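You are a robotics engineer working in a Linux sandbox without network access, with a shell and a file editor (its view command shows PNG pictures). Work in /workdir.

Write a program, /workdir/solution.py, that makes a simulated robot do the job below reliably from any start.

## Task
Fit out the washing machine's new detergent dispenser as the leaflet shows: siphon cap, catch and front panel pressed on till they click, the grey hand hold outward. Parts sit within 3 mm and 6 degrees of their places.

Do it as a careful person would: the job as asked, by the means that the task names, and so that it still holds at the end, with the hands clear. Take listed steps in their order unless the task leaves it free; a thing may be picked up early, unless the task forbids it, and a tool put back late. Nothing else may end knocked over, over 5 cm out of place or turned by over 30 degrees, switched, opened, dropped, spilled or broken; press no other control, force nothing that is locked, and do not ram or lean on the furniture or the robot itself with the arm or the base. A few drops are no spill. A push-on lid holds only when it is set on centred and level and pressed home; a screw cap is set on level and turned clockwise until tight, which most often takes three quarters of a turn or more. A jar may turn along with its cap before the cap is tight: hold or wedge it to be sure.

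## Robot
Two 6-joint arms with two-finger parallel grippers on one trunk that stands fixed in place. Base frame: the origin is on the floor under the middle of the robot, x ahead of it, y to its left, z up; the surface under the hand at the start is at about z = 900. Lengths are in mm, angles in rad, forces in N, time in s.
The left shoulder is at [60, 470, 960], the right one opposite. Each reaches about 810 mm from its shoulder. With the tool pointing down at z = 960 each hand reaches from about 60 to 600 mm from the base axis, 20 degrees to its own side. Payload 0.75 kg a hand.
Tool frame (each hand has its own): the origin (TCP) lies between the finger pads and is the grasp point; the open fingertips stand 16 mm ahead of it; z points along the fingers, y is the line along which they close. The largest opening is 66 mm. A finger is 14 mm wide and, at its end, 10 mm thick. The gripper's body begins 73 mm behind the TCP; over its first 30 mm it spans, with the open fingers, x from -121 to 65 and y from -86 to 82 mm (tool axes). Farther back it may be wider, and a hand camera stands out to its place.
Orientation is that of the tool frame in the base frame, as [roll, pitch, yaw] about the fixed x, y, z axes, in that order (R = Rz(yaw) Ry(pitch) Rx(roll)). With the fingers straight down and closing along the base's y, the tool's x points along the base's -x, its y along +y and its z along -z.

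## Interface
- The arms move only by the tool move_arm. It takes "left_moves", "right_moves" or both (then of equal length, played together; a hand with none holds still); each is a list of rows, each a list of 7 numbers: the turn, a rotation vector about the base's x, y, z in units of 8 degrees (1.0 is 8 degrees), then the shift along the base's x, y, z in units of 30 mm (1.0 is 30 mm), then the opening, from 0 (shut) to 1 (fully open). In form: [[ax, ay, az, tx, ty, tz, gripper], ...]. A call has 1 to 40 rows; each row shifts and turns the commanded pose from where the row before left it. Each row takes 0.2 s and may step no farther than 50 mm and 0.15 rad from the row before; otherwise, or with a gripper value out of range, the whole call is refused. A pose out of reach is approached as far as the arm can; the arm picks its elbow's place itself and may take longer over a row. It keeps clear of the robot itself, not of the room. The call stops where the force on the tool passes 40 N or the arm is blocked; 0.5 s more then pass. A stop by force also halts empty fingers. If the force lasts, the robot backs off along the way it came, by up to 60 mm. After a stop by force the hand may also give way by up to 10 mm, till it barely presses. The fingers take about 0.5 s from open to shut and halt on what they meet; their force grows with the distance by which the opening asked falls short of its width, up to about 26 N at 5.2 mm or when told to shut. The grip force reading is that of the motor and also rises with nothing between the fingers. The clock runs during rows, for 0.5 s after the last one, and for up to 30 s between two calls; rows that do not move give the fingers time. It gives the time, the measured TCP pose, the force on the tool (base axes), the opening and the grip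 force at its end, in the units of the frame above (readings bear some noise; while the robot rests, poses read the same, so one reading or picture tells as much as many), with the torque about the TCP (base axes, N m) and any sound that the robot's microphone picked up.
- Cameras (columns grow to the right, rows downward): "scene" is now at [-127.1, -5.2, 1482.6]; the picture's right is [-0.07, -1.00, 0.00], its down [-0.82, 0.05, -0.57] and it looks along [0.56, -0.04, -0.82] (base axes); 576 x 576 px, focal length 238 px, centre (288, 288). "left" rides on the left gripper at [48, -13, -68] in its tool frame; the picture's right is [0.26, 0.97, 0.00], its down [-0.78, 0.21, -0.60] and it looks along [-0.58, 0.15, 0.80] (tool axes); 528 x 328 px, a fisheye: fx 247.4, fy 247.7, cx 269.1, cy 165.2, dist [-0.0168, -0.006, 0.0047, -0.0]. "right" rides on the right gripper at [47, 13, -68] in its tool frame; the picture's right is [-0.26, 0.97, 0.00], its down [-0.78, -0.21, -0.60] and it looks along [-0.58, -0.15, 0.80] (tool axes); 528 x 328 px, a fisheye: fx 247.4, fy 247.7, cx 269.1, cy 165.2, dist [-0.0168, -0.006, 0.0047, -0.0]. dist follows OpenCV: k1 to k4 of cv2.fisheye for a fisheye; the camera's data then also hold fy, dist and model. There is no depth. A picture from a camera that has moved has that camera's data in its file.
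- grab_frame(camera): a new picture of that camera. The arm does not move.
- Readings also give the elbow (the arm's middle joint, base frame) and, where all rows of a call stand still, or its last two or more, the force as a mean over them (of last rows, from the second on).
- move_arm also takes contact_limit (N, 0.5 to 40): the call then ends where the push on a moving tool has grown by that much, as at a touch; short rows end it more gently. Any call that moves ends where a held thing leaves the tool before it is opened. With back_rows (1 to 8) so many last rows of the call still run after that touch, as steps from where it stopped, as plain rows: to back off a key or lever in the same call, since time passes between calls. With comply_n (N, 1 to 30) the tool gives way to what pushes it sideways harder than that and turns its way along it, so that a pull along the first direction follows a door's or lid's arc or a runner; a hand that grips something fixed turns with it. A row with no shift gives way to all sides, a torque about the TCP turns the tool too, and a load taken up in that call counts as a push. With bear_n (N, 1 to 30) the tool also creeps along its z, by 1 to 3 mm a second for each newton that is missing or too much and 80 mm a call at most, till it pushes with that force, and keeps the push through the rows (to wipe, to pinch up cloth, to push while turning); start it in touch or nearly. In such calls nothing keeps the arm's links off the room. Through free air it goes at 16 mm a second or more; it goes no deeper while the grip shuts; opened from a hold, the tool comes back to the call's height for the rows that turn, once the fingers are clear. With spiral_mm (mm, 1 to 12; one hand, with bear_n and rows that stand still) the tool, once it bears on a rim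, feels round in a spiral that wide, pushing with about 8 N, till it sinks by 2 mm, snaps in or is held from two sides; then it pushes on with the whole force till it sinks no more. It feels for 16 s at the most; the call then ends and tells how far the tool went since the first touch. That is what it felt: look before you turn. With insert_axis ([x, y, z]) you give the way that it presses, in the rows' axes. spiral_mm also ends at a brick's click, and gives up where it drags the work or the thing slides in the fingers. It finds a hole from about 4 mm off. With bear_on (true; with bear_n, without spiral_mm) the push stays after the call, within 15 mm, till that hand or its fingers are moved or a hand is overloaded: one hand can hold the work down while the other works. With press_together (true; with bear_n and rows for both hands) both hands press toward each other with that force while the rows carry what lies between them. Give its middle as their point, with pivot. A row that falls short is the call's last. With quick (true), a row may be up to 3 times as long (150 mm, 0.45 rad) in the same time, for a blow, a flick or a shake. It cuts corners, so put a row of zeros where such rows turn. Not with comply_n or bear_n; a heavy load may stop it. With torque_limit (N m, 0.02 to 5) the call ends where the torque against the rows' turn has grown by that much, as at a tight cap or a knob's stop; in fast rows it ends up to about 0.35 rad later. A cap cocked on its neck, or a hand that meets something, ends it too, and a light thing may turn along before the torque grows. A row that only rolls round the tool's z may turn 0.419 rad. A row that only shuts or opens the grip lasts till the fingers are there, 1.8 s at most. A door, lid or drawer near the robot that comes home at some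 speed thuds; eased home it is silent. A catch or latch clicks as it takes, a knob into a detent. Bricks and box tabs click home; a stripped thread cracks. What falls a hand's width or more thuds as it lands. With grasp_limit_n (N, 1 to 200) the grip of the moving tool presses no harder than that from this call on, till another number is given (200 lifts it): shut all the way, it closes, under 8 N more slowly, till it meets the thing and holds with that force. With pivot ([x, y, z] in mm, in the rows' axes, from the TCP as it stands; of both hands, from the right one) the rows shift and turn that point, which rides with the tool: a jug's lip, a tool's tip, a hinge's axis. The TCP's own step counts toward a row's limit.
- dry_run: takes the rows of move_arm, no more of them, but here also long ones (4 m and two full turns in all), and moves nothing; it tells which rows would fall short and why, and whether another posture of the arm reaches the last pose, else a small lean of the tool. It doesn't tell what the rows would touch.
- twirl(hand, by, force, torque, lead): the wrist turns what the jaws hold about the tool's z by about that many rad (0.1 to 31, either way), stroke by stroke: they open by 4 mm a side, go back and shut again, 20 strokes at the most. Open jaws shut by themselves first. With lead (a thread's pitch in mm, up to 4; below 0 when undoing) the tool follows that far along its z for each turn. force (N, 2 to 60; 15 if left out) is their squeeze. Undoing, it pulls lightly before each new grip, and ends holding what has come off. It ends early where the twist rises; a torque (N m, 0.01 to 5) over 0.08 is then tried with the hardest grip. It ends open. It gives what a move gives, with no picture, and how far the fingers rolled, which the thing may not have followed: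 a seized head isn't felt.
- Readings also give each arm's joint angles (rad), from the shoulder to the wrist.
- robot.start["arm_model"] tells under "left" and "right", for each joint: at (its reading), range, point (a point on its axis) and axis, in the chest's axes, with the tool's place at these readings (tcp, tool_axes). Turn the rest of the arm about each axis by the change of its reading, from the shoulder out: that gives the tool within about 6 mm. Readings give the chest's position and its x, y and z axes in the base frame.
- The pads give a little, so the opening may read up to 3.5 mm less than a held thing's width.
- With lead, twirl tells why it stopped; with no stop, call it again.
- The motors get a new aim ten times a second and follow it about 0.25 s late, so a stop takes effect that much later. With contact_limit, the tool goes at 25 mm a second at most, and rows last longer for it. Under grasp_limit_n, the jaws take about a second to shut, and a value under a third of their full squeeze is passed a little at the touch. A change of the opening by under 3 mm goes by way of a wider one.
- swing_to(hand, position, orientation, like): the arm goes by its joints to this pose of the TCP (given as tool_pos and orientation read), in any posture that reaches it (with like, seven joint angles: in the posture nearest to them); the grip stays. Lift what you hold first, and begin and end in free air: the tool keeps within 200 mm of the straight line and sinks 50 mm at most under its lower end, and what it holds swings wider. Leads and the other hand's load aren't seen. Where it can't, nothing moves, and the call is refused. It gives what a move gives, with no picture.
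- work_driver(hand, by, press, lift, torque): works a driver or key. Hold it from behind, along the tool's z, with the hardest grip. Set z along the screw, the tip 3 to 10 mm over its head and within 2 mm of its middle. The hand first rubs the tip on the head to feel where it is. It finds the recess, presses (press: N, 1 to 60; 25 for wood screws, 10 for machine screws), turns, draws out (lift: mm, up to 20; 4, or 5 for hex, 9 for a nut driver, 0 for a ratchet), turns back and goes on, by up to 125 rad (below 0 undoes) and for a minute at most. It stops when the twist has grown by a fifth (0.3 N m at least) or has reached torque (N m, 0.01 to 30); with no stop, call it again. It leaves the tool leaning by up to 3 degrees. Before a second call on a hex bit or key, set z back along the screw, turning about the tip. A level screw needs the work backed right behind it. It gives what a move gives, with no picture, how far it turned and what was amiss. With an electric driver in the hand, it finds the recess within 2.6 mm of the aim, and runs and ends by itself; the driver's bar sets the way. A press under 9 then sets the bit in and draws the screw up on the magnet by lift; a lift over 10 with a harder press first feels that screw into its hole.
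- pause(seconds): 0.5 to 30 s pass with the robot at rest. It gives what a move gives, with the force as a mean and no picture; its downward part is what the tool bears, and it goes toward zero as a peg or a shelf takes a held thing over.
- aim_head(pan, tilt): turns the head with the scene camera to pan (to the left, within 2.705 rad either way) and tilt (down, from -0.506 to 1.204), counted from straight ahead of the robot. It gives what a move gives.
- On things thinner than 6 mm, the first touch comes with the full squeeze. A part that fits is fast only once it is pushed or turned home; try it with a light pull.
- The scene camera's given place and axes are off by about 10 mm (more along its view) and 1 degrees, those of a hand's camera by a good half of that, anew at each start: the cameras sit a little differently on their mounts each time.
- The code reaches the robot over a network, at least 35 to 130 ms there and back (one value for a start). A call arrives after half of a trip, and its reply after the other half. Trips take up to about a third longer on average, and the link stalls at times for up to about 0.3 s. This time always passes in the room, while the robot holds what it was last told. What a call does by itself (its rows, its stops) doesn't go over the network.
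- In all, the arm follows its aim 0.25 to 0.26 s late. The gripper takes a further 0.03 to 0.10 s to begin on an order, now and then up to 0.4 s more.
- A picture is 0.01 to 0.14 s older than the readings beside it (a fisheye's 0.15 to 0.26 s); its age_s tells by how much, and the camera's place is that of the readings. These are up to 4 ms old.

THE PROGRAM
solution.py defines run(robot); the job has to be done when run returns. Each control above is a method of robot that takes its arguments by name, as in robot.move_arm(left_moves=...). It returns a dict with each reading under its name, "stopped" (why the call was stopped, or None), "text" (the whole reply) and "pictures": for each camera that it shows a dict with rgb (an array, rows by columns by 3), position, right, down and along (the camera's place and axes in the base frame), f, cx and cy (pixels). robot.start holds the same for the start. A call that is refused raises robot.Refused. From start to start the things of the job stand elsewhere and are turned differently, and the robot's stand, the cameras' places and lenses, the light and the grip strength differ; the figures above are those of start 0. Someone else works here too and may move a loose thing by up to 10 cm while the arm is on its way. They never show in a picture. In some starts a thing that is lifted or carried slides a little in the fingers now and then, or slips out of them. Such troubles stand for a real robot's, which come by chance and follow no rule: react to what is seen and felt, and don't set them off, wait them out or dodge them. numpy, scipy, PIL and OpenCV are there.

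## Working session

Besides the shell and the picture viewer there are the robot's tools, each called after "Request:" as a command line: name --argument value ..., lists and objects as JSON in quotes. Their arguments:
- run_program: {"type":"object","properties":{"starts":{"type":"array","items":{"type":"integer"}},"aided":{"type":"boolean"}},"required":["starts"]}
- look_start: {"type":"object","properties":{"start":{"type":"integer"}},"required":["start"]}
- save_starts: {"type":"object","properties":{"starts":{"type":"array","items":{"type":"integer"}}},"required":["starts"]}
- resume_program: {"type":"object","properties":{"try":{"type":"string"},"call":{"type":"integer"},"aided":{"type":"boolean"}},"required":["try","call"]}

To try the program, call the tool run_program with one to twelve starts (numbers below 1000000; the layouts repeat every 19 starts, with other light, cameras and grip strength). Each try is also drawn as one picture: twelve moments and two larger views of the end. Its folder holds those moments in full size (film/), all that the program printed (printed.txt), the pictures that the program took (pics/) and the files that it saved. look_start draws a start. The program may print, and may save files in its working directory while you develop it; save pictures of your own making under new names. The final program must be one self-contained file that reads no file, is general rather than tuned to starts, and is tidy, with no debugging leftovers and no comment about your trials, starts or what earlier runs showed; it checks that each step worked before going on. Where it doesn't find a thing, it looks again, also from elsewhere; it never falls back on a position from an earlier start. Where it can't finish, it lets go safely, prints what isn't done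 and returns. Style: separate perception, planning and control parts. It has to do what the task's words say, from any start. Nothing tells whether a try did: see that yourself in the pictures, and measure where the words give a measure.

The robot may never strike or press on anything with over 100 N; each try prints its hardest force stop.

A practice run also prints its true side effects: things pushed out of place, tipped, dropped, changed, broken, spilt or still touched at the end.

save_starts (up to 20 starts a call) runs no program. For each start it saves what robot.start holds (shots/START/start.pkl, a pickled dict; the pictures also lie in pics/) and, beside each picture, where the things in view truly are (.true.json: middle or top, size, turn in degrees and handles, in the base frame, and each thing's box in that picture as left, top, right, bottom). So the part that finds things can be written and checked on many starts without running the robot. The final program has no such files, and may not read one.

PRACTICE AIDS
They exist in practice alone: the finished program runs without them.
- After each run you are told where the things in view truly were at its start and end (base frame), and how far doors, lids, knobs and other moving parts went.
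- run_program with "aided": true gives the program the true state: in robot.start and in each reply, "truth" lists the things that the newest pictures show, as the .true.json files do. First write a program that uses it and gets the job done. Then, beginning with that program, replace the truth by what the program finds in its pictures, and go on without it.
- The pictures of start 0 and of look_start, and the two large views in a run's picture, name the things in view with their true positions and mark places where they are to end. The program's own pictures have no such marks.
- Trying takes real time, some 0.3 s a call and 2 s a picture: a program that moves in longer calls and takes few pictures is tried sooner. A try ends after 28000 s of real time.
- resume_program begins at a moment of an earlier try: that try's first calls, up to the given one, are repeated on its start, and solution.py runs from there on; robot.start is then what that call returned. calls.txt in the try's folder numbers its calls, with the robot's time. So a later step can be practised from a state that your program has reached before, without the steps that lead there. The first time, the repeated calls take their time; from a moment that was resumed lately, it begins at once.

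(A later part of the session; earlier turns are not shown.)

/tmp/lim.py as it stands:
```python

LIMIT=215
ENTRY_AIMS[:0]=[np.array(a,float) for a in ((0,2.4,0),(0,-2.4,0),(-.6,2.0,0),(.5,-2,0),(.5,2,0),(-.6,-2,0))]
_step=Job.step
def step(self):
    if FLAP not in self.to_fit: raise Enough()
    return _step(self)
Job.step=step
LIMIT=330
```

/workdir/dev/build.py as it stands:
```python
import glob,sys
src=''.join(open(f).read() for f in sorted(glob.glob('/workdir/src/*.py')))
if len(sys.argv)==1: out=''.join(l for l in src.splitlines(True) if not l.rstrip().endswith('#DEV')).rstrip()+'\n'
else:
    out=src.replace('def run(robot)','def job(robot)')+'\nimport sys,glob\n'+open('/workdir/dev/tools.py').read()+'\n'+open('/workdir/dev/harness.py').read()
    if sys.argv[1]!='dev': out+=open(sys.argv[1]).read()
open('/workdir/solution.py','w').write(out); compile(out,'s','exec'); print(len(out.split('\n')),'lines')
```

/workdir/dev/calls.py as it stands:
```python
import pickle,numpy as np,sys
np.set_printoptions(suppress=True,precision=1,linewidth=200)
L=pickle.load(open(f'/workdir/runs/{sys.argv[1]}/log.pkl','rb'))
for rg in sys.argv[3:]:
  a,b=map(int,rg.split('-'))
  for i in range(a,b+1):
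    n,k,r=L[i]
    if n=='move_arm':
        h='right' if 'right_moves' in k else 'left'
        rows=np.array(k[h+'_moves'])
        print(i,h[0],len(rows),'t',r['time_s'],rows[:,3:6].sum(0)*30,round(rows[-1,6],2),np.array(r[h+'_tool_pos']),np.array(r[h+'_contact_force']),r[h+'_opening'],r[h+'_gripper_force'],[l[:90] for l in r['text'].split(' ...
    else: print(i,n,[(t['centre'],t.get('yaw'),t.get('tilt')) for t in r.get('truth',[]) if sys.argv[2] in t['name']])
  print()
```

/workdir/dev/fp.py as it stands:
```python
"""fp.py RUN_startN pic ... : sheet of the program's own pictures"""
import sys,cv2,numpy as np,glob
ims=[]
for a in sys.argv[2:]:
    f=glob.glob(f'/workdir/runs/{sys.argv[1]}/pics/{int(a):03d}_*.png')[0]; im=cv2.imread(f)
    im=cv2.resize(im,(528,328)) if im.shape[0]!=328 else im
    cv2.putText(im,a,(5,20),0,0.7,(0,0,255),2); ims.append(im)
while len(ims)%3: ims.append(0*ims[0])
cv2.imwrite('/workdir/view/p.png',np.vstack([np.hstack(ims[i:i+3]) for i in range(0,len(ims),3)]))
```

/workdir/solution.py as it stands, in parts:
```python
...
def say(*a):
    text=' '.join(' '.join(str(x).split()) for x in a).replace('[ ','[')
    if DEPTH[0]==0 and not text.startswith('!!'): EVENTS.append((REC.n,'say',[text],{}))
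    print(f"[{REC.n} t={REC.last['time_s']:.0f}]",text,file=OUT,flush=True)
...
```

```bash
cd /workdir && ps aux --sort=-%cpu | head -4 | cut -c1-150; python3 dev/build.py && cp solution.py old/final_041.py && cp -r src old/src_041 && grep -c "DEV\|say(" solution.py
```

```text
USER       PID %CPU %MEM    VSZ   RSS TTY      STAT START   TIME COMMAND
root      4435  0.3  0.0      0     0 ?        I    04:14   0:20 [kdamond.0]
root         1  0.2  0.2  63268 12120 ?        S<Ll Dec21   1:51 /process_api --firecracker-init --addr 0.0.0.0:2024 --max-ws-buffer-size 32768 --bloc
2216 lines
0
```

Request:
run_program --starts '[85,86,87,88,89,90,91,92,93,94]'

```text
start 85: the program ran to its end; ended at 375 s after 260 calls; force stops 0; side effects: none; picture: runs/041_start85/film.png
truly, at the start (base frame, mm): white detergent dispenser middle [453.0, 76.0, 925.0], turned -81.0 degrees; blue liquid flap middle [562.0, -443.0, 936.0], turned -99.0 degrees; purple softener cover middle [548.0, -126.0, 914.0], turned -94.0 degrees; blue siphon cap middle [537.0, -249.0, 926.0], turned 129.0 degrees; green release catch middle [385.0, -327.0, 911.0], turned -61.0 degrees; dispenser front panel middle [405.0, -149.0, 934.0], turned -32.0 degrees; oven temperature dial middle [299.0, -800.0, 798.0], turned to 0.0 degrees (shut 0.0, open 260.0); oven mode dial middle [299.0, -460.0, 798.0], turned to 0.0 degrees (shut 0.0, open 270.0); floor spray bottle trigger middle [682.0, 97.0, 1114.0], turned to -0.0 degrees (shut 0.0, open 20.0); floor spray bottle head middle [689.0, 67.0, 1036.0], turned -78.0 degrees; floor spray bottle middle [690.0, 60.0, 1003.0], turned -78.0 degrees
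truly, at the end (base frame, mm): white detergent dispenser middle [401.0, -155.0, 925.0], turned -90.0 degrees; blue liquid flap middle [360.0, -188.0, 934.0], turned -90.0 degrees; purple softener cover middle [413.0, -123.0, 948.0], turned -90.0 degrees; blue siphon cap middle [414.0, -236.0, 936.0], turned 92.0 degrees; green release catch middle [454.0, -243.0, 951.0], turned 89.0 degrees; dispenser front panel middle [401.0, -43.0, 940.0], turned -90.0 degrees; leaflet middle [464.0, 449.0, 1033.0], turned -86.0 degrees; oven mode dial middle [299.0, -460.0, 798.0], turned to 0.0 degrees (shut 0.0, open 270.0)
truly, parts that move: oven temperature dial turns from 0 (shut) to 260 (open) degrees: 0 at the start, 0 to 0 on the way, 0 at the end; oven mode dial turns from 0 (shut) to 270 (open) degrees: 0 at the start, 0 to 0 on the way, 0 at the end; floor spray bottle trigger turns from 0 (shut) to 20 (open) degrees: -0 at the start, -0 to -0 on the way, -0 at the end; top drawer slides from 0 (shut) to 475 (open) mm: 0 at the start, 0 to 0 on the way, 0 at the end; second drawer slides from 0 (shut) to 475 (open) mm: 0 at the start, 0 to 0 on the way, 0 at the end
The right hand moves the cover.
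The right hand moves the front panel.
The right hand moves the dispenser.
The right hand fits the flap.
The right hand fits the siphon cap.
The right hand fits the cover.
The right hand fits the catch.
The catch is pressed again.
The right hand fits the front panel.
The front panel is pressed again.
All parts are fitted.

start 86: the program ran to its end; ended at 577 s after 393 calls; force stops 0; side effects: none; picture: runs/041_start86/film.png
truly, at the start (base frame, mm): white detergent dispenser middle [439.0, 248.0, 925.0], turned 124.0 degrees; blue liquid flap middle [519.0, -318.0, 936.0], turned -58.0 degrees; purple softener cover middle [424.0, 64.0, 914.0], turned 9.0 degrees; blue siphon cap middle [318.0, 2.0, 926.0], turned -5.0 degrees; green release catch middle [404.0, -169.0, 911.0], turned -111.0 degrees; dispenser front panel middle [456.0, -30.0, 934.0], turned -67.0 degrees; floor spray bottle head middle [639.0, 267.0, 1036.0], turned -78.0 degrees; floor spray bottle trigger middle [632.0, 297.0, 1114.0], turned to -0.0 degrees (shut 0.0, open 20.0); flap stand middle [519.0, -318.0, 911.0], turned -58.0 degrees; floor spray bottle middle [640.0, 260.0, 1003.0], turned -78.0 degrees; oven temperature dial middle [249.0, -600.0, 798.0], turned to 0.0 degrees (shut 0.0, open 260.0); teaspoon middle [615.0, -560.0, 907.0], turned 82.0 degrees; top drawer middle [506.0, 135.0, 772.0], slid to 0.0 (shut 0.0, open 475.0); oven mode dial middle [249.0, -260.0, 798.0], turned to 0.0 degrees (shut 0.0, open 270.0)
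truly, at the end (base frame, mm): white detergent dispenser middle [348.0, -68.0, 925.0], turned 91.0 degrees; blue liquid flap middle [387.0, -35.0, 934.0], turned -89.0 degrees; purple softener cover middle [335.0, -101.0, 948.0], turned 91.0 degrees; blue siphon cap middle [333.0, 13.0, 936.0], turned -20.0 degrees; green release catch middle [293.0, 19.0, 951.0], turned -89.0 degrees; dispenser front panel middle [349.0, -180.0, 940.0], turned 91.0 degrees; leaflet middle [417.0, 647.0, 1033.0], turned -89.0 degrees; oven temperature dial middle [249.0, -600.0, 798.0], turned to 0.0 degrees (shut 0.0, open 260.0); oven mode dial middle [249.0, -260.0, 798.0], turned to 0.0 degrees (shut 0.0, open 270.0)
truly, parts that move: floor spray bottle trigger turns from 0 (shut) to 20 (open) degrees: -0 at the start, -0 to -0 on the way, -0 at the end; oven temperature dial turns from 0 (shut) to 260 (open) degrees: 0 at the start, 0 to 0 on the way, 0 at the end; top drawer slides from 0 (shut) to 475 (open) mm: 0 at the start, 0 to 0 on the way, 0 at the end; oven mode dial turns from 0 (shut) to 270 (open) degrees: 0 at the start, 0 to 0 on the way, 0 at the end; second drawer slides from 0 (shut) to 475 (open) mm: 0 at the start, 0 to 0 on the way, 0 at the end; oven door turns from 0 (shut) to 88 (open) degrees: -0 at the start, -0 to -0 on the way, -0 at the end
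The left hand moves the siphon cap.
The right hand moves the front panel.
Setback: the front panel is not where it was.
The right hand moves the front panel.
Setback: the front panel is not where it was.
The right hand moves the front panel.
The right hand moves the cover.
Setback: the cover is not where it was.
The right hand moves the cover.
Setback: the cover is not where it was.
The right hand moves the cover.
Setback: the hand did not get to the cover.
The right hand moves the cover.
The right hand moves the catch.
The left hand moves the dispenser.
The right hand fits the flap.
The left hand fits the siphon cap.
The right hand fits the cover.
The right hand fits the catch.
The catch is pressed again.
The right hand fits the front panel.
All parts are fitted.

start 87: the program ran to its end; ended at 721 s after 382 calls; force stops 0; side effects: none; picture: runs/041_start87/film.png
truly, at the start (base frame, mm): white detergent dispenser middle [509.0, 154.0, 925.0], turned -85.0 degrees; blue liquid flap middle [466.0, -411.0, 936.0], turned -119.0 degrees; purple softener cover middle [430.0, -72.0, 914.0], turned 137.0 degrees; blue siphon cap middle [532.0, -273.0, 926.0], turned -99.0 degrees; green release catch middle [459.0, -526.0, 911.0], turned 110.0 degrees; dispenser front panel middle [510.0, -214.0, 934.0], turned 78.0 degrees; oven temperature dial middle [298.0, -750.0, 798.0], turned to 0.0 degrees (shut 0.0, open 260.0); floor spray bottle trigger middle [682.0, 147.0, 1114.0], turned to -0.0 degrees (shut 0.0, open 20.0); floor spray bottle head middle [689.0, 117.0, 1036.0], turned -78.0 degrees; flap stand middle [465.0, -411.0, 911.0], turned -119.0 degrees; oven mode dial middle [299.0, -410.0, 798.0], turned to 0.0 degrees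 (shut 0.0, open 270.0); floor spray bottle middle [690.0, 110.0, 1003.0], turned -78.0 degrees; top drawer middle [556.0, -15.0, 772.0], slid to 0.0 (shut 0.0, open 475.0)
truly, at the end (base frame, mm): white detergent dispenser middle [459.0, 2.0, 925.0], turned 120.0 degrees; blue liquid flap middle [478.0, 51.0, 934.0], turned -60.0 degrees; purple softener cover middle [463.0, -32.0, 948.0], turned 119.0 degrees; blue siphon cap middle [407.0, 66.0, 936.0], turned -170.0 degrees; green release catch middle [369.0, 53.0, 951.0], turned 119.0 degrees; dispenser front panel middle [490.0, -183.0, 913.0], turned -95.0 degrees; leaflet middle [457.0, 512.0, 1033.0], turned -92.0 degrees; oven mode dial middle [299.0, -410.0, 798.0], turned to 0.0 degrees (shut 0.0, open 270.0); flap stand middle [465.0, -411.0, 911.0], turned -119.0 degrees; oven temperature dial middle [298.0, -750.0, 798.0], turned to 0.0 degrees (shut 0.0, open 260.0)
truly, parts that move: oven temperature dial turns from 0 (shut) to 260 (open) degrees: 0 at the start, 0 to 0 on the way, 0 at the end; floor spray bottle trigger turns from 0 (shut) to 20 (open) degrees: -0 at the start, -0 to -0 on the way, -0 at the end; oven mode dial turns from 0 (shut) to 270 (open) degrees: 0 at the start, 0 to 0 on the way, 0 at the end; top drawer slides from 0 (shut) to 475 (open) mm: 0 at the start, 0 to 0 on the way, 0 at the end; second drawer slides from 0 (shut) to 475 (open) mm: 0 at the start, 0 to 0 on the way, 0 at the end; oven door turns from 0 (shut) to 88 (open) degrees: -0 at the start, -0 to -0 on the way, -0 at the end
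The right hand moves the cover.
The left hand moves the dispenser.
The right hand moves the dispenser.
The right hand fits the flap.
The right hand fits the siphon cap.
The siphon cap is pressed again.
The right hand fits the cover.
The right hand fits the catch.
The catch is pressed again.
The right hand fits the front panel.
Setback: the front panel has slipped out.
The right hand moves the front panel.
Setback: the front panel is not where it was.
The right hand fits the front panel.
Setback: the front panel is not where it was.
The right hand fits the front panel.
Setback: the front panel is not where it was.
The right hand moves the front panel.
Setback: the front panel is not where it was.
The right hand fits the front panel.
Setback: the front panel is not where it was.
The right hand fits the front panel.
Setback: the front panel is not where it was.
The left hand moves the dispenser.
The left hand moves the dispenser.
The right hand fits the front panel.
Setback: the front panel is not where it was.
The right hand fits the front panel.
Setback: the front panel is not where it was.
The right hand fits the front panel.
Setback: the front panel is not where it was.
The right hand fits the front panel.
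Setback: the front panel is not where it was.
The right hand fits the front panel.
Setback: the front panel is not where it was.
Not fitted: front panel.

start 88: the program ran to its end; ended at 473 s after 385 calls; force stops 0; side effects: none; picture: runs/041_start88/film.png
truly, at the start (base frame, mm): white detergent dispenser middle [451.0, 130.0, 925.0], turned -83.0 degrees; blue liquid flap middle [345.0, -437.0, 936.0], turned -94.0 degrees; purple softener cover middle [482.0, -200.0, 914.0], turned 174.0 degrees; blue siphon cap middle [478.0, -255.0, 926.0], turned -172.0 degrees; green release catch middle [385.0, -202.0, 911.0], turned -59.0 degrees; dispenser front panel middle [413.0, -92.0, 934.0], turned -59.0 degrees; oven temperature dial middle [249.0, -700.0, 798.0], turned to 0.0 degrees (shut 0.0, open 260.0); flap stand middle [345.0, -438.0, 911.0], turned -94.0 degrees; floor spray bottle head middle [639.0, 167.0, 1036.0], turned -78.0 degrees; floor spray bottle trigger middle [632.0, 197.0, 1114.0], turned to -0.0 degrees (shut 0.0, open 20.0); floor spray bottle middle [640.0, 160.0, 1003.0], turned -78.0 degrees; teaspoon middle [615.0, -660.0, 907.0], turned 82.0 degrees; oven mode dial middle [249.0, -360.0, 798.0], turned to 0.0 degrees (shut 0.0, open 270.0); top drawer middle [506.0, 35.0, 772.0], slid to 0.0 (shut 0.0, open 475.0)
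truly, at the end (base frame, mm): white detergent dispenser middle [403.0, -35.0, 925.0], turned -69.0 degrees; blue liquid flap middle [377.0, -81.0, 934.0], turned -69.0 degrees; purple softener cover middle [403.0, -1.0, 948.0], turned -69.0 degrees; blue siphon cap middle [444.0, -106.0, 936.0], turned -145.0 degrees; green release catch middle [484.0, -99.0, 951.0], turned -70.0 degrees; dispenser front panel middle [363.0, 69.0, 940.0], turned -69.0 degrees; leaflet middle [401.0, 508.0, 1033.0], turned -90.0 degrees; flap stand middle [345.0, -438.0, 911.0], turned -94.0 degrees; oven mode dial middle [249.0, -360.0, 798.0], turned to 0.0 degrees (shut 0.0, open 270.0); oven temperature dial middle [249.0, -700.0, 798.0], turned to 0.0 degrees (shut 0.0, open 260.0)
truly, parts that move: oven temperature dial turns from 0 (shut) to 260 (open) degrees: 0 at the start, 0 to 0 on the way, 0 at the end; floor spray bottle trigger turns from 0 (shut) to 20 (open) degrees: -0 at the start, -0 to -0 on the way, -0 at the end; oven mode dial turns from 0 (shut) to 270 (open) degrees: 0 at the start, 0 to 0 on the way, 0 at the end; top drawer slides from 0 (shut) to 475 (open) mm: 0 at the start, 0 to 0 on the way, 0 at the end; second drawer slides from 0 (shut) to 475 (open) mm: 0 at the start, 0 to 0 on the way, 0 at the end
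The right hand moves the front panel.
The left hand moves the dispenser.
The right hand fits the flap.
The right hand fits the siphon cap.
The right hand fits the cover.
The right hand fits the catch.
The catch is pressed again.
The catch is pressed again.
The right hand fits the front panel.
The front panel is pressed again.
All parts are fitted.

start 89: the program ran to its end; ended at 1098 s after 907 calls; force stops 0; side effects: none; picture: runs/041_start89/film.png
truly, at the start (base frame, mm): white detergent dispenser middle [578.0, 274.0, 925.0], turned 107.0 degrees; blue liquid flap middle [446.0, -329.0, 936.0], turned -81.0 degrees; purple softener cover middle [557.0, -111.0, 914.0], turned 42.0 degrees; blue siphon cap middle [520.0, -217.0, 926.0], turned -104.0 degrees; green release catch middle [428.0, -238.0, 911.0], turned -27.0 degrees; dispenser front panel middle [550.0, 83.0, 934.0], turned -103.0 degrees; leaflet middle [532.0, 669.0, 1033.0], turned -89.0 degrees; oven temperature dial middle [349.0, -600.0, 798.0], turned to 0.0 degrees (shut 0.0, open 260.0); flap stand middle [446.0, -330.0, 911.0], turned -81.0 degrees
truly, at the end (base frame, mm): white detergent dispenser middle [506.0, 122.0, 925.0], turned 46.0 degrees; blue liquid flap middle [559.0, 117.0, 934.0], turned -134.0 degrees; purple softener cover middle [474.0, 108.0, 948.0], turned 45.0 degrees; blue siphon cap middle [553.0, 189.0, 936.0], turned 165.0 degrees; green release catch middle [530.0, 222.0, 951.0], turned -135.0 degrees; dispenser front panel middle [428.0, 42.0, 940.0], turned 46.0 degrees; oven temperature dial middle [349.0, -600.0, 798.0], turned to 0.0 degrees (shut 0.0, open 260.0); flap stand middle [446.0, -327.0, 911.0],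 turned -80.0 degrees; leaflet middle [532.0, 669.0, 1033.0], turned -89.0 degrees; oven mode dial middle [349.0, -260.0, 798.0], turned to 0.0 degrees (shut 0.0, open 270.0)
truly, parts that move: oven temperature dial turns from 0 (shut) to 260 (open) degrees: 0 at the start, 0 to 0 on the way, 0 at the end; oven mode dial turns from 0 (shut) to 270 (open) degrees: 0 at the start, 0 to 0 on the way, 0 at the end; floor spray bottle trigger turns from 0 (shut) to 20 (open) degrees: -0 at the start, -0 to -0 on the way, -0 at the end; top drawer slides from 0 (shut) to 475 (open) mm: 0 at the start, 0 to 0 on the way, 0 at the end; second drawer slides from 0 (shut) to 475 (open) mm: 0 at the start, 0 to 0 on the way, 0 at the end
The right hand moves the cover.
The left hand moves the front panel.
The left hand moves the dispenser.
The right hand fits the flap.
The right hand fits the siphon cap.
The right hand fits the cover.
The right hand fits the catch.
The catch is pressed again.
The right hand moves the dispenser.
The left hand fits the front panel.
All parts are fitted.

start 90: the program ran to its end; ended at 389 s after 275 calls; force stops 0; side effects: none; picture: runs/041_start90/film.png
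truly, at the start (base frame, mm): white detergent dispenser middle [423.0, 50.0, 925.0], turned -172.0 degrees; blue liquid flap middle [342.0, -469.0, 936.0], turned -106.0 degrees; purple softener cover middle [421.0, -122.0, 914.0], turned 14.0 degrees; blue siphon cap middle [328.0, -174.0, 926.0], turned -93.0 degrees; green release catch middle [446.0, -383.0, 911.0], turned -97.0 degrees; dispenser front panel middle [416.0, -230.0, 934.0], turned -77.0 degrees; floor spray bottle head middle [639.0, 117.0, 1036.0], turned -78.0 degrees; floor spray bottle trigger middle [632.0, 147.0, 1114.0], turned to -0.0 degrees (shut 0.0, open 20.0); flap stand middle [342.0, -470.0, 911.0], turned -106.0 degrees; floor spray bottle middle [640.0, 110.0, 1003.0], turned -78.0 degrees; top drawer middle [506.0, -15.0, 772.0], slid to 0.0 (shut 0.0, open 475.0); leaflet middle [439.0, 407.0, 1033.0], turned -91.0 degrees; oven mode dial middle [249.0, -410.0, 798.0], turned to 0.0 degrees (shut 0.0, open 270.0)
truly, at the end (base frame, mm): white detergent dispenser middle [410.0, -65.0, 925.0], turned 162.0 degrees; blue liquid flap middle [392.0, -16.0, 934.0], turned -18.0 degrees; purple softener cover middle [437.0, -87.0, 948.0], turned 162.0 degrees; blue siphon cap middle [329.0, -53.0, 936.0], turned -154.0 degrees; green release catch middle [310.0, -88.0, 951.0], turned 162.0 degrees; dispenser front panel middle [517.0, -100.0, 940.0], turned 162.0 degrees; flap stand middle [341.0, -470.0, 911.0], turned -106.0 degrees; leaflet middle [439.0, 407.0, 1033.0], turned -91.0 degrees; oven mode dial middle [249.0, -410.0, 798.0], turned to 0.0 degrees (shut 0.0, open 270.0); oven temperature dial middle [248.0, -750.0, 798.0], turned to 0.0 degrees (shut 0.0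, open 260.0)
truly, parts that move: floor spray bottle trigger turns from 0 (shut) to 20 (open) degrees: -0 at the start, -0 to -0 on the way, -0 at the end; top drawer slides from 0 (shut) to 475 (open) mm: 0 at the start, 0 to 0 on the way, 0 at the end; oven mode dial turns from 0 (shut) to 270 (open) degrees: 0 at the start, 0 to 0 on the way, 0 at the end; oven temperature dial turns from 0 (shut) to 260 (open) degrees: 0 at the start, 0 to 0 on the way, 0 at the end; second drawer slides from 0 (shut) to 475 (open) mm: 0 at the start, 0 to 0 on the way, 0 at the end
The right hand moves the cover.
The left hand moves the dispenser.
The right hand fits the flap.
The right hand fits the siphon cap.
The right hand fits the cover.
The right hand fits the catch.
The catch is pressed again.
The right hand fits the front panel.
The front panel is pressed again.
All parts are fitted.

start 91: the program ran to its end; ended at 209 s after 88 calls; force stops 0; side effects: none; picture: runs/041_start91/film.png
truly, at the start (base frame, mm): white detergent dispenser middle [431.0, 58.0, 925.0], turned -174.0 degrees; blue liquid flap middle [472.0, -542.0, 936.0], turned -109.0 degrees; purple softener cover middle [502.0, -328.0, 914.0], turned 27.0 degrees; blue siphon cap middle [495.0, -253.0, 926.0], turned -82.0 degrees; green release catch middle [332.0, -287.0, 911.0], turned 15.0 degrees; dispenser front panel middle [439.0, -137.0, 934.0], turned 122.0 degrees; leaflet middle [415.0, 405.0, 1033.0], turned -91.0 degrees; spare mop pad middle [615.0, 447.0, 905.0]; oven mode dial middle [249.0, -460.0, 798.0], turned to 0.0 degrees (shut 0.0, open 270.0)
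truly, at the end (base frame, mm): white detergent dispenser middle [391.0, -12.0, 925.0], turned -166.0 degrees; blue liquid flap middle [322.0, -352.0, 904.0], turned 131.0 degrees; purple softener cover middle [502.0, -328.0, 914.0], turned 27.0 degrees; blue siphon cap middle [495.0, -253.0, 926.0], turned -82.0 degrees; green release catch middle [332.0, -287.0, 911.0], turned 15.0 degrees; dispenser front panel middle [442.0, -205.0, 934.0], turned 131.0 degrees; leaflet middle [415.0, 405.0, 1033.0], turned -91.0 degrees; oven mode dial middle [249.0, -460.0, 798.0], turned to 0.0 degrees (shut 0.0, open 270.0); flap stand middle [472.0, -542.0, 911.0], turned -109.0 degrees; oven temperature dial middle [249.0, -800.0, 798.0], turned to 0.0 degrees (shut 0.0, open 260.0)
truly, parts that move: oven mode dial turns from 0 (shut) to 270 (open) degrees: 0 at the start, 0 to 0 on the way, 0 at the end; oven temperature dial turns from 0 (shut) to 260 (open) degrees: 0 at the start, 0 to 0 on the way, 0 at the end; floor spray bottle trigger turns from 0 (shut) to 20 (open) degrees: -0 at the start, -0 to -0 on the way, -0 at the end; top drawer slides from 0 (shut) to 475 (open) mm: 0 at the start, 0 to 0 on the way, 0 at the end; second drawer slides from 0 (shut) to 475 (open) mm: 0 at the start, 0 to 0 on the way, 0 at the end
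The right hand moves the front panel.
Setback: the front panel has slipped out.
The left hand moves the dispenser.
Setback: the dispenser is not where it was.
The right hand fits the flap.
Setback: the dispenser is not where it was.
Setback: the flap has slipped out.
Setback: the flap has slipped out.
Setback: the flap has slipped out.
Setback: the flap has slipped out.
Setback: the flap has slipped out.
Setback: the flap has slipped out.
Setback: the flap has slipped out.
Setback: the flap has slipped out.
Setback: the flap has slipped out.
While finishing: the flap has slipped out.
While finishing: the flap has slipped out.
Not fitted: flap, siphon cap, cover, catch, front panel.

start 92: the program ran to its end; ended at 720 s after 602 calls; force stops 0; side effects: none; picture: runs/041_start92/film.png
truly, at the start (base frame, mm): white detergent dispenser middle [473.0, 275.0, 925.0], turned 108.0 degrees; blue liquid flap middle [490.0, -275.0, 936.0], turned -66.0 degrees; purple softener cover middle [367.0, -278.0, 914.0], turned 116.0 degrees; blue siphon cap middle [485.0, -104.0, 926.0], turned -99.0 degrees; green release catch middle [494.0, -194.0, 911.0], turned -105.0 degrees; dispenser front panel middle [491.0, 17.0, 934.0], turned 115.0 degrees; oven temperature dial middle [299.0, -550.0, 798.0], turned to 0.0 degrees (shut 0.0, open 260.0); oven mode dial middle [299.0, -210.0, 798.0], turned to 0.0 degrees (shut 0.0, open 270.0)
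truly, at the end (base frame, mm): white detergent dispenser middle [434.0, -95.0, 925.0], turned 106.0 degrees; blue liquid flap middle [464.0, -53.0, 934.0], turned -74.0 degrees; purple softener cover middle [430.0, -130.0, 948.0], turned -74.0 degrees; blue siphon cap middle [399.0, -21.0, 936.0], turned 74.0 degrees; green release catch middle [358.0, -25.0, 951.0], turned -74.0 degrees; dispenser front panel middle [464.0, -203.0, 940.0], turned 106.0 degrees; oven temperature dial middle [299.0, -550.0, 798.0], turned to 0.0 degrees (shut 0.0, open 260.0); leaflet middle [469.0, 708.0, 1033.0], turned -93.0 degrees
truly, parts that move: oven temperature dial turns from 0 (shut) to 260 (open) degrees: 0 at the start, 0 to 0 on the way, 0 at the end; oven mode dial turns from 0 (shut) to 270 (open) degrees: 0 at the start, 0 to 0 on the way, 0 at the end; top drawer slides from 0 (shut) to 475 (open) mm: 0 at the start, 0 to 0 on the way, 0 at the end; floor spray bottle trigger turns from 0 (shut) to 20 (open) degrees: -0 at the start, -0 to -0 on the way, -0 at the end; second drawer slides from 0 (shut) to 475 (open) mm: 0 at the start, 0 to 0 on the way, 0 at the end; oven door turns from 0 (shut) to 88 (open) degrees: -0 at the start, -0 to -0 on the way, -0 at the end
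The right hand moves the siphon cap.
The right hand moves the catch.
The right hand moves the front panel.
The left hand moves the dispenser.
The right hand fits the flap.
The right hand fits the siphon cap.
The right hand fits the cover.
The right hand fits the catch.
The catch is pressed again.
The right hand fits the front panel.
The front panel is pressed again.
All parts are fitted.

start 93: the program ran to its end; ended at 330 s after 225 calls; force stops 0; side effects: none; picture: runs/041_start93/film.png
truly, at the start (base frame, mm): white detergent dispenser middle [419.0, 119.0, 925.0], turned 74.0 degrees; blue liquid flap middle [471.0, -483.0, 936.0], turned -115.0 degrees; purple softener cover middle [346.0, -493.0, 914.0], turned 102.0 degrees; blue siphon cap middle [441.0, -335.0, 926.0], turned -99.0 degrees; green release catch middle [385.0, -287.0, 911.0], turned -91.0 degrees; dispenser front panel middle [394.0, -111.0, 934.0], turned -174.0 degrees; leaflet middle [416.0, 512.0, 1033.0], turned -93.0 degrees; flap stand middle [471.0, -483.0, 911.0], turned -115.0 degrees; oven mode dial middle [249.0, -410.0, 798.0], turned to 0.0 degrees (shut 0.0, open 270.0); spare mop pad middle [615.0, 497.0, 905.0]; sponge middle [630.0, -420.0, 916.0]
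truly, at the end (base frame, mm): white detergent dispenser middle [358.0, -129.0, 925.0], turned 90.0 degrees; blue liquid flap middle [398.0, -95.0, 934.0], turned -90.0 degrees; purple softener cover middle [345.0, -160.0, 948.0], turned -90.0 degrees; blue siphon cap middle [344.0, -48.0, 936.0], turned -27.0 degrees; green release catch middle [304.0, -41.0, 951.0], turned -90.0 degrees; dispenser front panel middle [359.0, -241.0, 940.0], turned 91.0 degrees; leaflet middle [416.0, 512.0, 1033.0], turned -93.0 degrees; oven mode dial middle [249.0, -410.0, 798.0], turned to 0.0 degrees (shut 0.0, open 270.0); flap stand middle [471.0, -483.0, 911.0], turned -115.0 degrees; oven temperature dial middle [249.0, -750.0, 798.0], turned to 0.0 degrees (shut 0.0, open 260.0)
truly, parts that move: oven mode dial turns from 0 (shut) to 270 (open) degrees: 0 at the start, 0 to 0 on the way, 0 at the end; oven temperature dial turns from 0 (shut) to 260 (open) degrees: 0 at the start, 0 to 0 on the way, 0 at the end; floor spray bottle trigger turns from 0 (shut) to 20 (open) degrees: -0 at the start, -0 to -0 on the way, -0 at the end; top drawer slides from 0 (shut) to 475 (open) mm: 0 at the start, 0 to 0 on the way, 0 at the end; second drawer slides from 0 (shut) to 475 (open) mm: 0 at the start, 0 to 0 on the way, 0 at the end; oven door turns from 0 (shut) to 88 (open) degrees: -0 at the start, -0 to -0 on the way, -0 at the end
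The right hand moves the front panel.
The right hand moves the dispenser.
The right hand fits the flap.
The right hand fits the siphon cap.
The right hand fits the cover.
The right hand fits the catch.
The catch is pressed again.
The right hand fits the front panel.
The front panel is pressed again.
All parts are fitted.

start 94: the program ran to its end; ended at 521 s after 350 calls; force stops 0; side effects: none; picture: runs/041_start94/film.png
truly, at the start (base frame, mm): white detergent dispenser middle [471.0, 162.0, 925.0], turned -22.0 degrees; blue liquid flap middle [507.0, -309.0, 936.0], turned -93.0 degrees; purple softener cover middle [484.0, -374.0, 914.0], turned 178.0 degrees; blue siphon cap middle [490.0, -180.0, 926.0], turned 40.0 degrees; green release catch middle [430.0, -167.0, 911.0], turned -92.0 degrees; dispenser front panel middle [470.0, -68.0, 934.0], turned 96.0 degrees; flap stand middle [506.0, -309.0, 911.0], turned -93.0 degrees; oven mode dial middle [299.0, -310.0, 798.0], turned to 0.0 degrees (shut 0.0, open 270.0); floor spray bottle head middle [689.0, 217.0, 1036.0], turned -78.0 degrees; floor spray bottle trigger middle [682.0, 247.0, 1114.0], turned to -0.0 degrees (shut 0.0, open 20.0); top drawer middle [556.0, 85.0, 772.0], slid to 0.0 (shut 0.0, open 475.0)
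truly, at the end (base frame, mm): white detergent dispenser middle [409.0, -118.0, 925.0], turned -91.0 degrees; blue liquid flap middle [369.0, -151.0, 934.0], turned -91.0 degrees; purple softener cover middle [423.0, -87.0, 948.0], turned -91.0 degrees; blue siphon cap middle [422.0, -200.0, 936.0], turned -38.0 degrees; green release catch middle [461.0, -207.0, 951.0], turned 90.0 degrees; dispenser front panel middle [410.0, -6.0, 940.0], turned -91.0 degrees; leaflet middle [475.0, 618.0, 1033.0], turned -89.0 degrees; oven temperature dial middle [299.0, -650.0, 798.0], turned to 0.0 degrees (shut 0.0, open 260.0); oven mode dial middle [299.0, -310.0, 798.0], turned to 0.0 degrees (shut 0.0, open 270.0)
truly, parts that move: oven mode dial turns from 0 (shut) to 270 (open) degrees: 0 at the start, 0 to 0 on the way, 0 at the end; floor spray bottle trigger turns from 0 (shut) to 20 (open) degrees: -0 at the start, -0 to -0 on the way, -0 at the end; top drawer slides from 0 (shut) to 475 (open) mm: 0 at the start, 0 to 0 on the way, 0 at the end; oven temperature dial turns from 0 (shut) to 260 (open) degrees: 0 at the start, 0 to 0 on the way, 0 at the end; second drawer slides from 0 (shut) to 475 (open) mm: 0 at the start, 0 to 0 on the way, 0 at the end; oven door turns from 0 (shut) to 88 (open) degrees: -0 at the start, -0 to -0 on the way, -0 at the end
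The right hand moves the front panel.
The right hand moves the siphon cap.
The right hand moves the catch.
The right hand moves the front panel.
The left hand moves the dispenser.
The right hand fits the flap.
The right hand fits the siphon cap.
The right hand fits the cover.
The right hand fits the catch.
The right hand fits the front panel.
The front panel is pressed again.
All parts are fitted.
```

```bash
cd /workdir; grep -l "slipped out" runs/0[2-4]*/printed.txt | while read f; do echo $f $(grep -B1 "slipped out" $f | head -5 | sed 's/The //; s/ hand//; s/Setback: the//' | tr '\n' '|'); done | cut -c1-230; ls runs/041_start91/pics/*.png | sed 's/.*\///; s/.png//' | tr '\n' ' '; sed -n '50,88p' runs/041_start91/calls.txt | tr '\n' ';'
```

```text
runs/029_start54/printed.txt front panel is not where it was.| front panel has slipped out.| front panel has slipped out.| front panel has slipped out.|
runs/029_start57/printed.txt front panel has slipped out.|
runs/031_start59/printed.txt front panel has slipped out.|
runs/036_start76/printed.txt right moves the front panel.| front panel has slipped out.|--|right fits the front panel.| front panel has slipped out.|
runs/041_start87/printed.txt right fits the front panel.| front panel has slipped out.|
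runs/041_start91/printed.txt right moves the front panel.| front panel has slipped out.|--| dispenser is not where it was.| flap has slipped out.|
000_left 000_right 000_scene 006_scene 009_left 012_right 015_right 017_right 022_right 025_right 028_right 032_right 038_scene 041_right 047_left 052_left 057_right 059_right 064_right 067_right 071_right 073_right 075_right 078_right 080_scene 083_right 085_right 087_right 090_scene 093_right 095_right 097_right 101_scene 50 122.5 s move_arm;51 124.9 s move_arm;52 124.9 s grab_frame;53 132.6 s move_arm;54 132.6 s grab_frame;55 136.1 s move_arm;56 136.2 s grab_frame;57 138.7 s move_arm;58 138.7 s grab_frame;59 141.0 s move_arm;60 141.0 s grab_frame;61 145.0 s move_arm;62 145.0 s grab_frame;63 153.7 s move_arm;64 153.8 s grab_frame;65 155.8 s move_arm;66 155.9 s grab_frame;67 157.7 s move_arm;68 157.8 s grab_frame;69 162.0 s move_arm;70 162.1 s grab_frame;71 171.1 s move_arm;72 171.1 s grab_frame;73 173.2 s move_arm;74 173.3 s grab_frame;75 175.2 s move_arm;76 175.3 s grab_frame;77 178.7 s move_arm;78 180.8 s move_arm;79 181.1 s grab_frame;80 190.3 s move_arm;81 191.8 s move_arm;82 193.2 s move_arm;83 194.5 s move_arm;84 196.0 s move_arm;85 197.3 s move_arm;86 198.9 s move_arm;87 206.1 s move_arm;88 209.1 s move_arm;
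```

View /workdir/runs/041_start91/film.png

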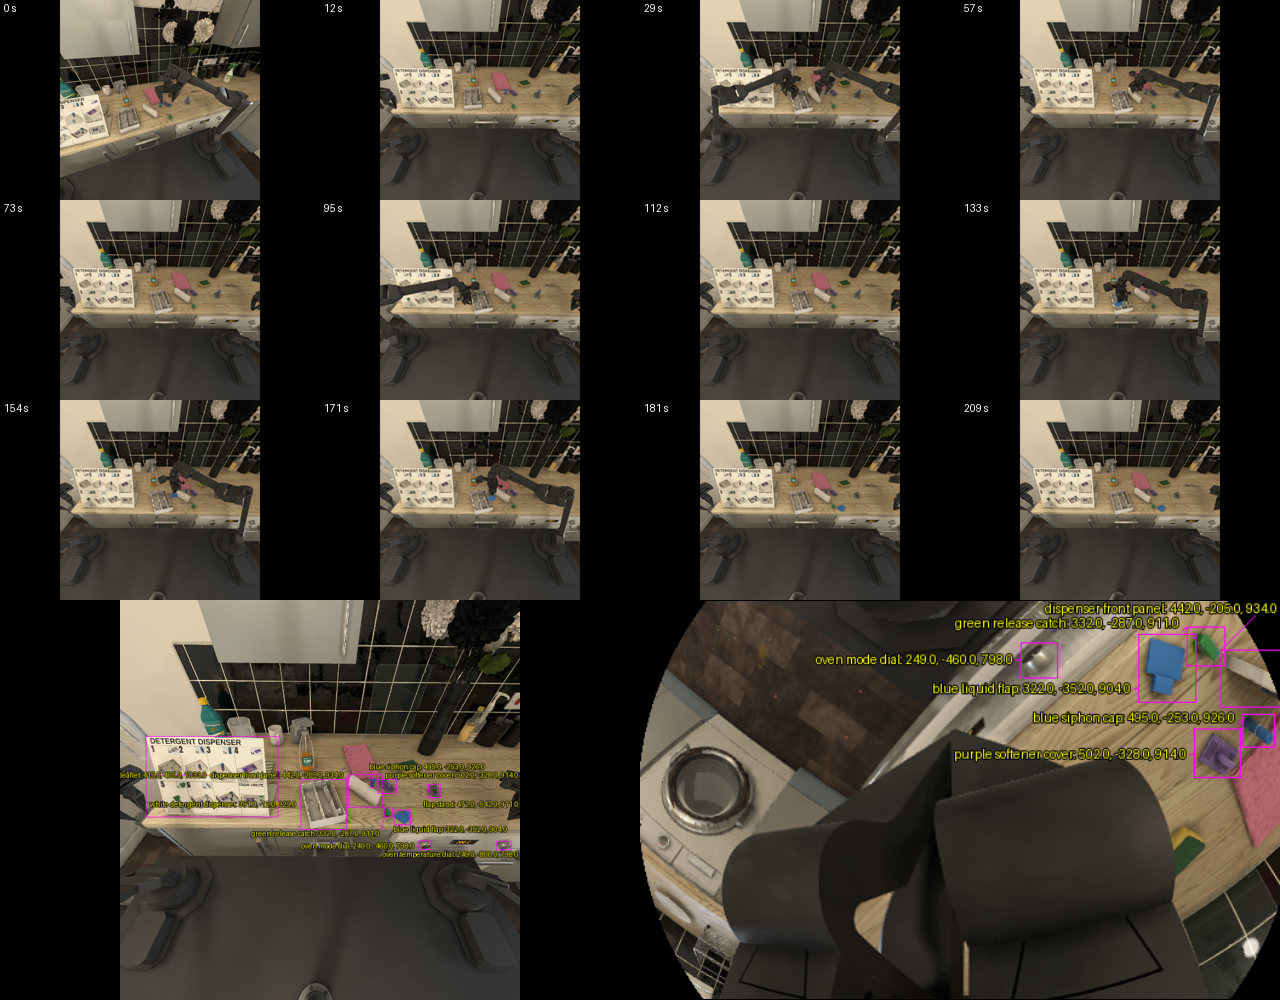

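```bash
cd /workdir && python3 dev/fp.py 041_start91 9 47 52 57 64 71 73 75 78 83 87 93; cat runs/041_start91/calls.txt | sed -n '30,50p' | tr '\n' ';'
```

```text
30 80.0 s move_arm;31 80.0 s grab_frame;32 88.5 s move_arm;33 93.5 s move_arm;34 94.8 s move_arm;35 94.9 s grab_frame;36 96.8 s move_arm;37 97.9 s move_arm;38 101.6 s move_arm;39 101.6 s grab_frame;40 111.5 s move_arm;41 114.5 s move_arm;42 115.7 s move_arm;43 115.8 s grab_frame;44 117.2 s move_arm;45 117.2 s grab_frame;46 118.7 s move_arm;47 119.8 s move_arm;48 120.8 s move_arm;49 120.8 s grab_frame;50 122.5 s move_arm;
```

View /workdir/view/p.png

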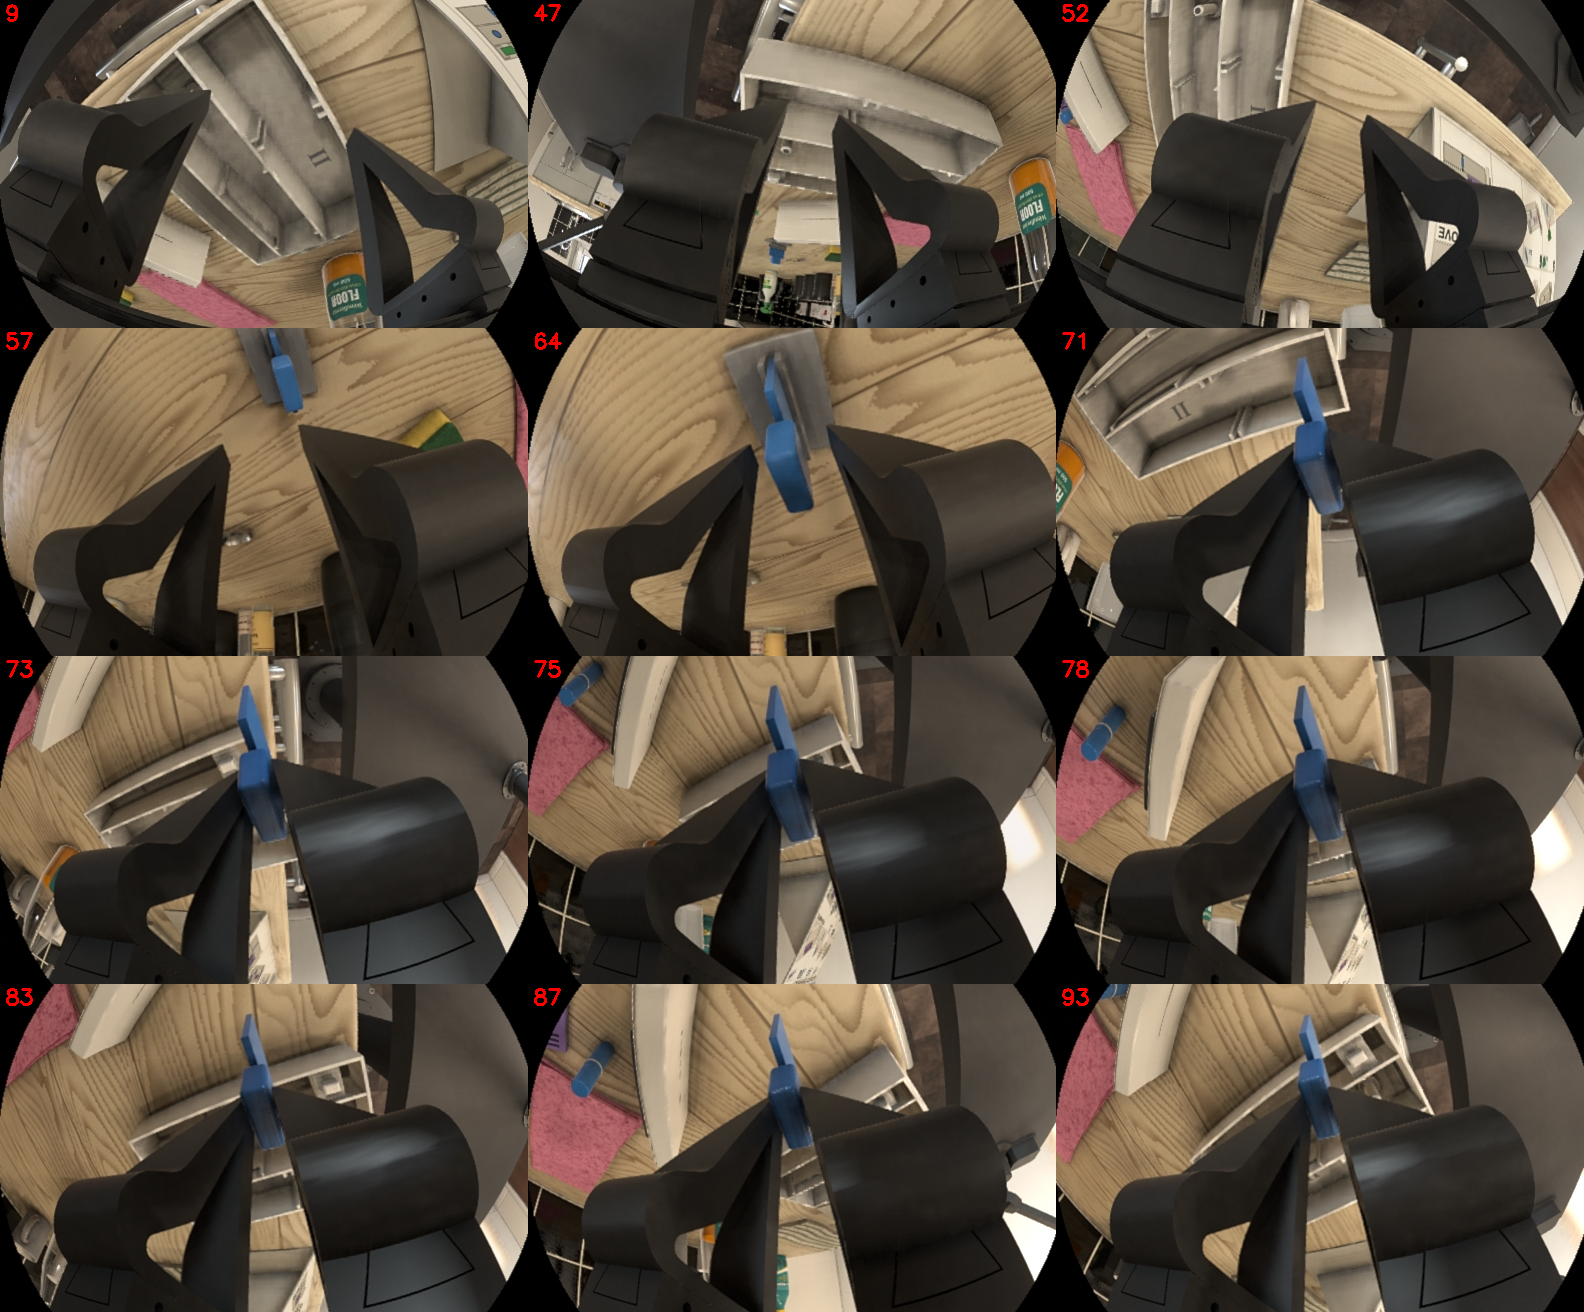

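```bash
cd /workdir && for r in 029_start54 029_start57 031_start59; do n=$(grep -m1 "slipped" runs/$r/log.txt | sed 's/^\[\([0-9]*\) .*/\1/'); echo $r $n; python3 dev/calls.py $r panel $((n-4))-$((n)) | cut -c1-170; grep -A6 -m1 "slipped" runs/$r/log.txt | grep -i "truth" | cut -c1-150; done; ls runs/041_start87/pics/*.png | sed 's/.*\///; s/.png//' | tail -62 | head -20 | tr '\n' ' '
```

```text
029_start54 564
560 grab_frame [([562.0, -362.0, 936.0], 150.0, 3)]
561 r 4 t 805.2 [ 1.8  1.5 21.2] 0.0 [ 561.5 -362.9 1012. ] [ -8.5  -1.2 -10. ] 17.0 33.0 []
562 r 4 t 807.3 [-31.9 -33.7 -24.1] 0.0 [ 530.7 -395.4  988.1] [21.5  2.1  3. ] 6.4 0.0 []
563 r 3 t 808.7 [0. 0. 0.] 0.55 [ 530.7 -395.9  988.1] [14.9  1.5  0.3] 36.3 0.1 []
564 r 4 t 810.1 [ 0.7 -0.3 22.5] 0.55 [ 530.4 -395.9 1006.5] [-0.1  0.4 -8.8] 36.3 0.1 []

[566 t=814] !! TRUTH dispenser front panel moved [-27. -30. -2.] 3 to [535. -392. 934.]
029_start57 25
21 r 3 t 77.2 [0. 0. 0.] 0.0 [ 341.5 -118.7  960.3] [ 8.4 12.8 15.2] 25.1 32.5 []
22 r 9 t 79.6 [ 0.3  0.6 51.2] 0.0 [ 341.1 -118.9  988.6] [ -0.6  -0.7 -11. ] 25.1 32.4 []
23 grab_frame [([343.0, -121.0, 962.0], -158.0, 1)]
24 r 28 t 84.6 [ 168.7 -286.3  -14.1] 0.0 [ 419.6 -233.6 1029.5] [-2.6 -3.1  1.7] 0.1 26.0 ['stopped in row 16 (right hand): the held thing left the tool; the commanded p
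25 r 3 t 86.0 [0. 0. 0.] 0.55 [ 419.3 -232.4 1029.8] [-3.7 -4.3  0.4] 36.2 0.0 []

[27 t=90] !! TRUTH dispenser front panel moved [72. -89. -28.] 70 to [415. -210. 934.]
031_start59 210
206 r 7 t 331.1 [-0.5  1.  41.4] 0.0 [ 359.6 -447.2  984.1] [  1.1   0.2 -11.3] 25.7 21.3 []
207 grab_frame [([358.0, -448.0, 964.0], 60.0, 0)]
208 r 13 t 333.7 [ 10.3 249.4  29.6] 0.0 [ 394.8 -328.1 1008.6] [16.8  6.5  3.7] 0.0 14.5 ['stopped in row 8 (right hand): the held thing left the tool; the commanded pos
209 r 3 t 335.2 [0. 0. 0.] 0.55 [ 394.4 -331.4 1007.9] [15.9  7.9  4.7] 36.1 0.1 []
210 r 3 t 336.4 [-3.7 -3.9 -2.7] 0.55 [ 391.4 -334.1 1005.8] [13.1  5.2  0.7] 36.1 0.2 []

[212 t=340] !! TRUTH dispenser front panel moved [9. 11. -53.] 3 to [367. -437. 911.]
249_right 252_right 256_scene 258_right 260_right 262_right 264_scene 266_right 268_right 271_right 275_right 277_right 279_right 281_scene 283_right 286_right 289_right 291_right 295_right 298_right 
```

View /workdir/runs/041_start87/film.png

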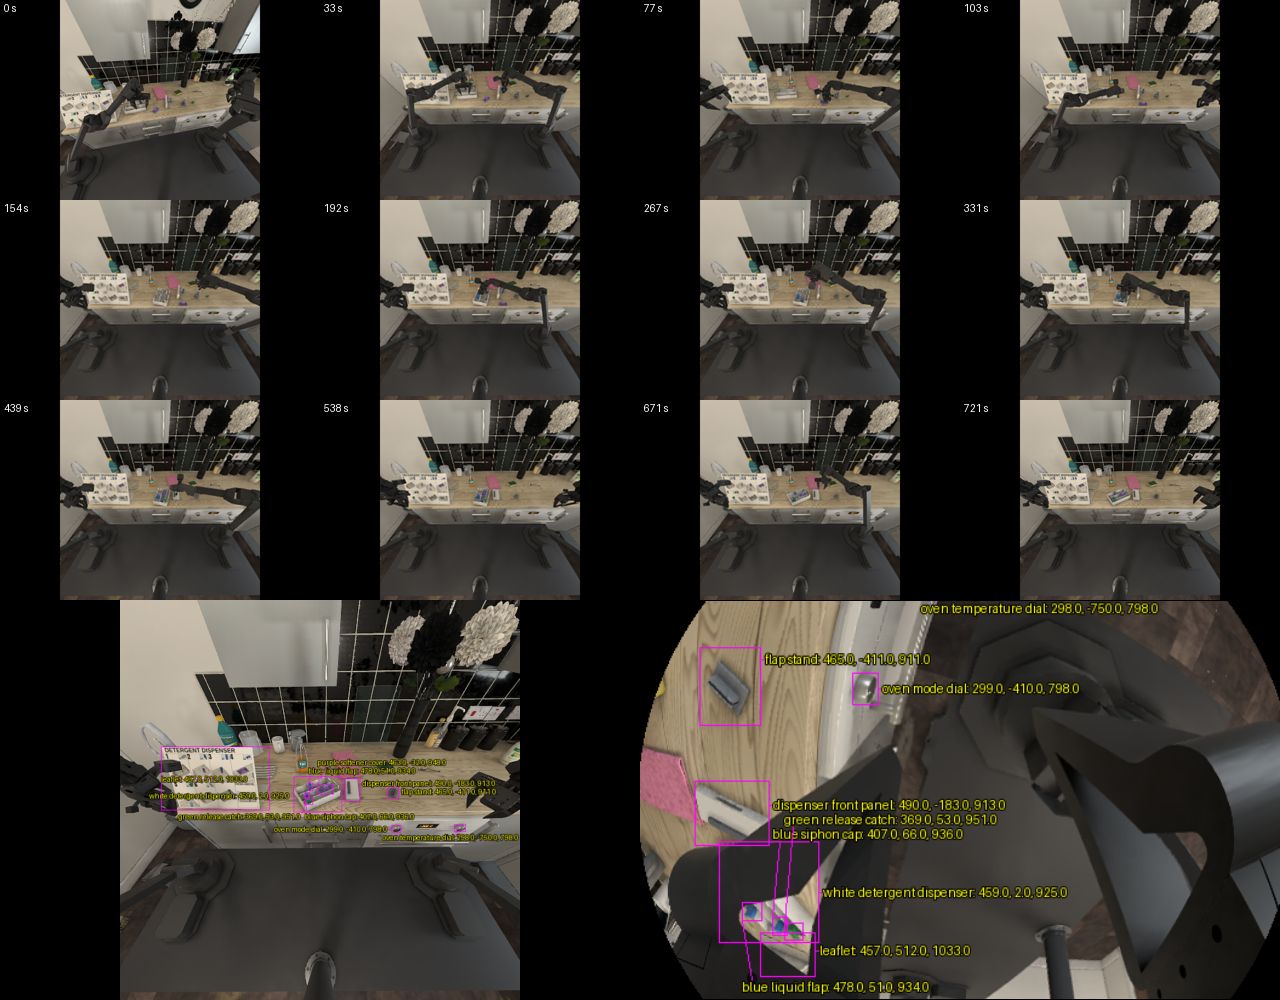

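```bash
cd /workdir && echo "LIMIT=72" > /tmp/lim.py && python3 dev/build.py /tmp/lim.py; python3 dev/fp.py 041_start89 $(ls runs/041_start89/pics/*.png | sed 's/.*\///; s/_.*//' | awk 'NR%22==10' | sed 's/^0*//' | head -12); ls runs/041_start86/pics/*.png | sed 's/.*\///; s/.png//' | head -44 | tr '\n' ' '
```

```text
2358 lines
000_left 000_right 000_scene 005_scene 008_left 011_right 014_left 020_left 022_left 026_left 029_left 032_left 039_left 045_right 050_right 054_right 058_right 062_right 064_right 067_right 071_right 073_right 080_right 084_right 089_left 091_left 093_left 099_right 101_right 116_right 123_left 125_left 130_right 132_right 155_right 157_right 169_right 172_right 174_right 182_right 185_right 187_right 193_right 196_right 
```

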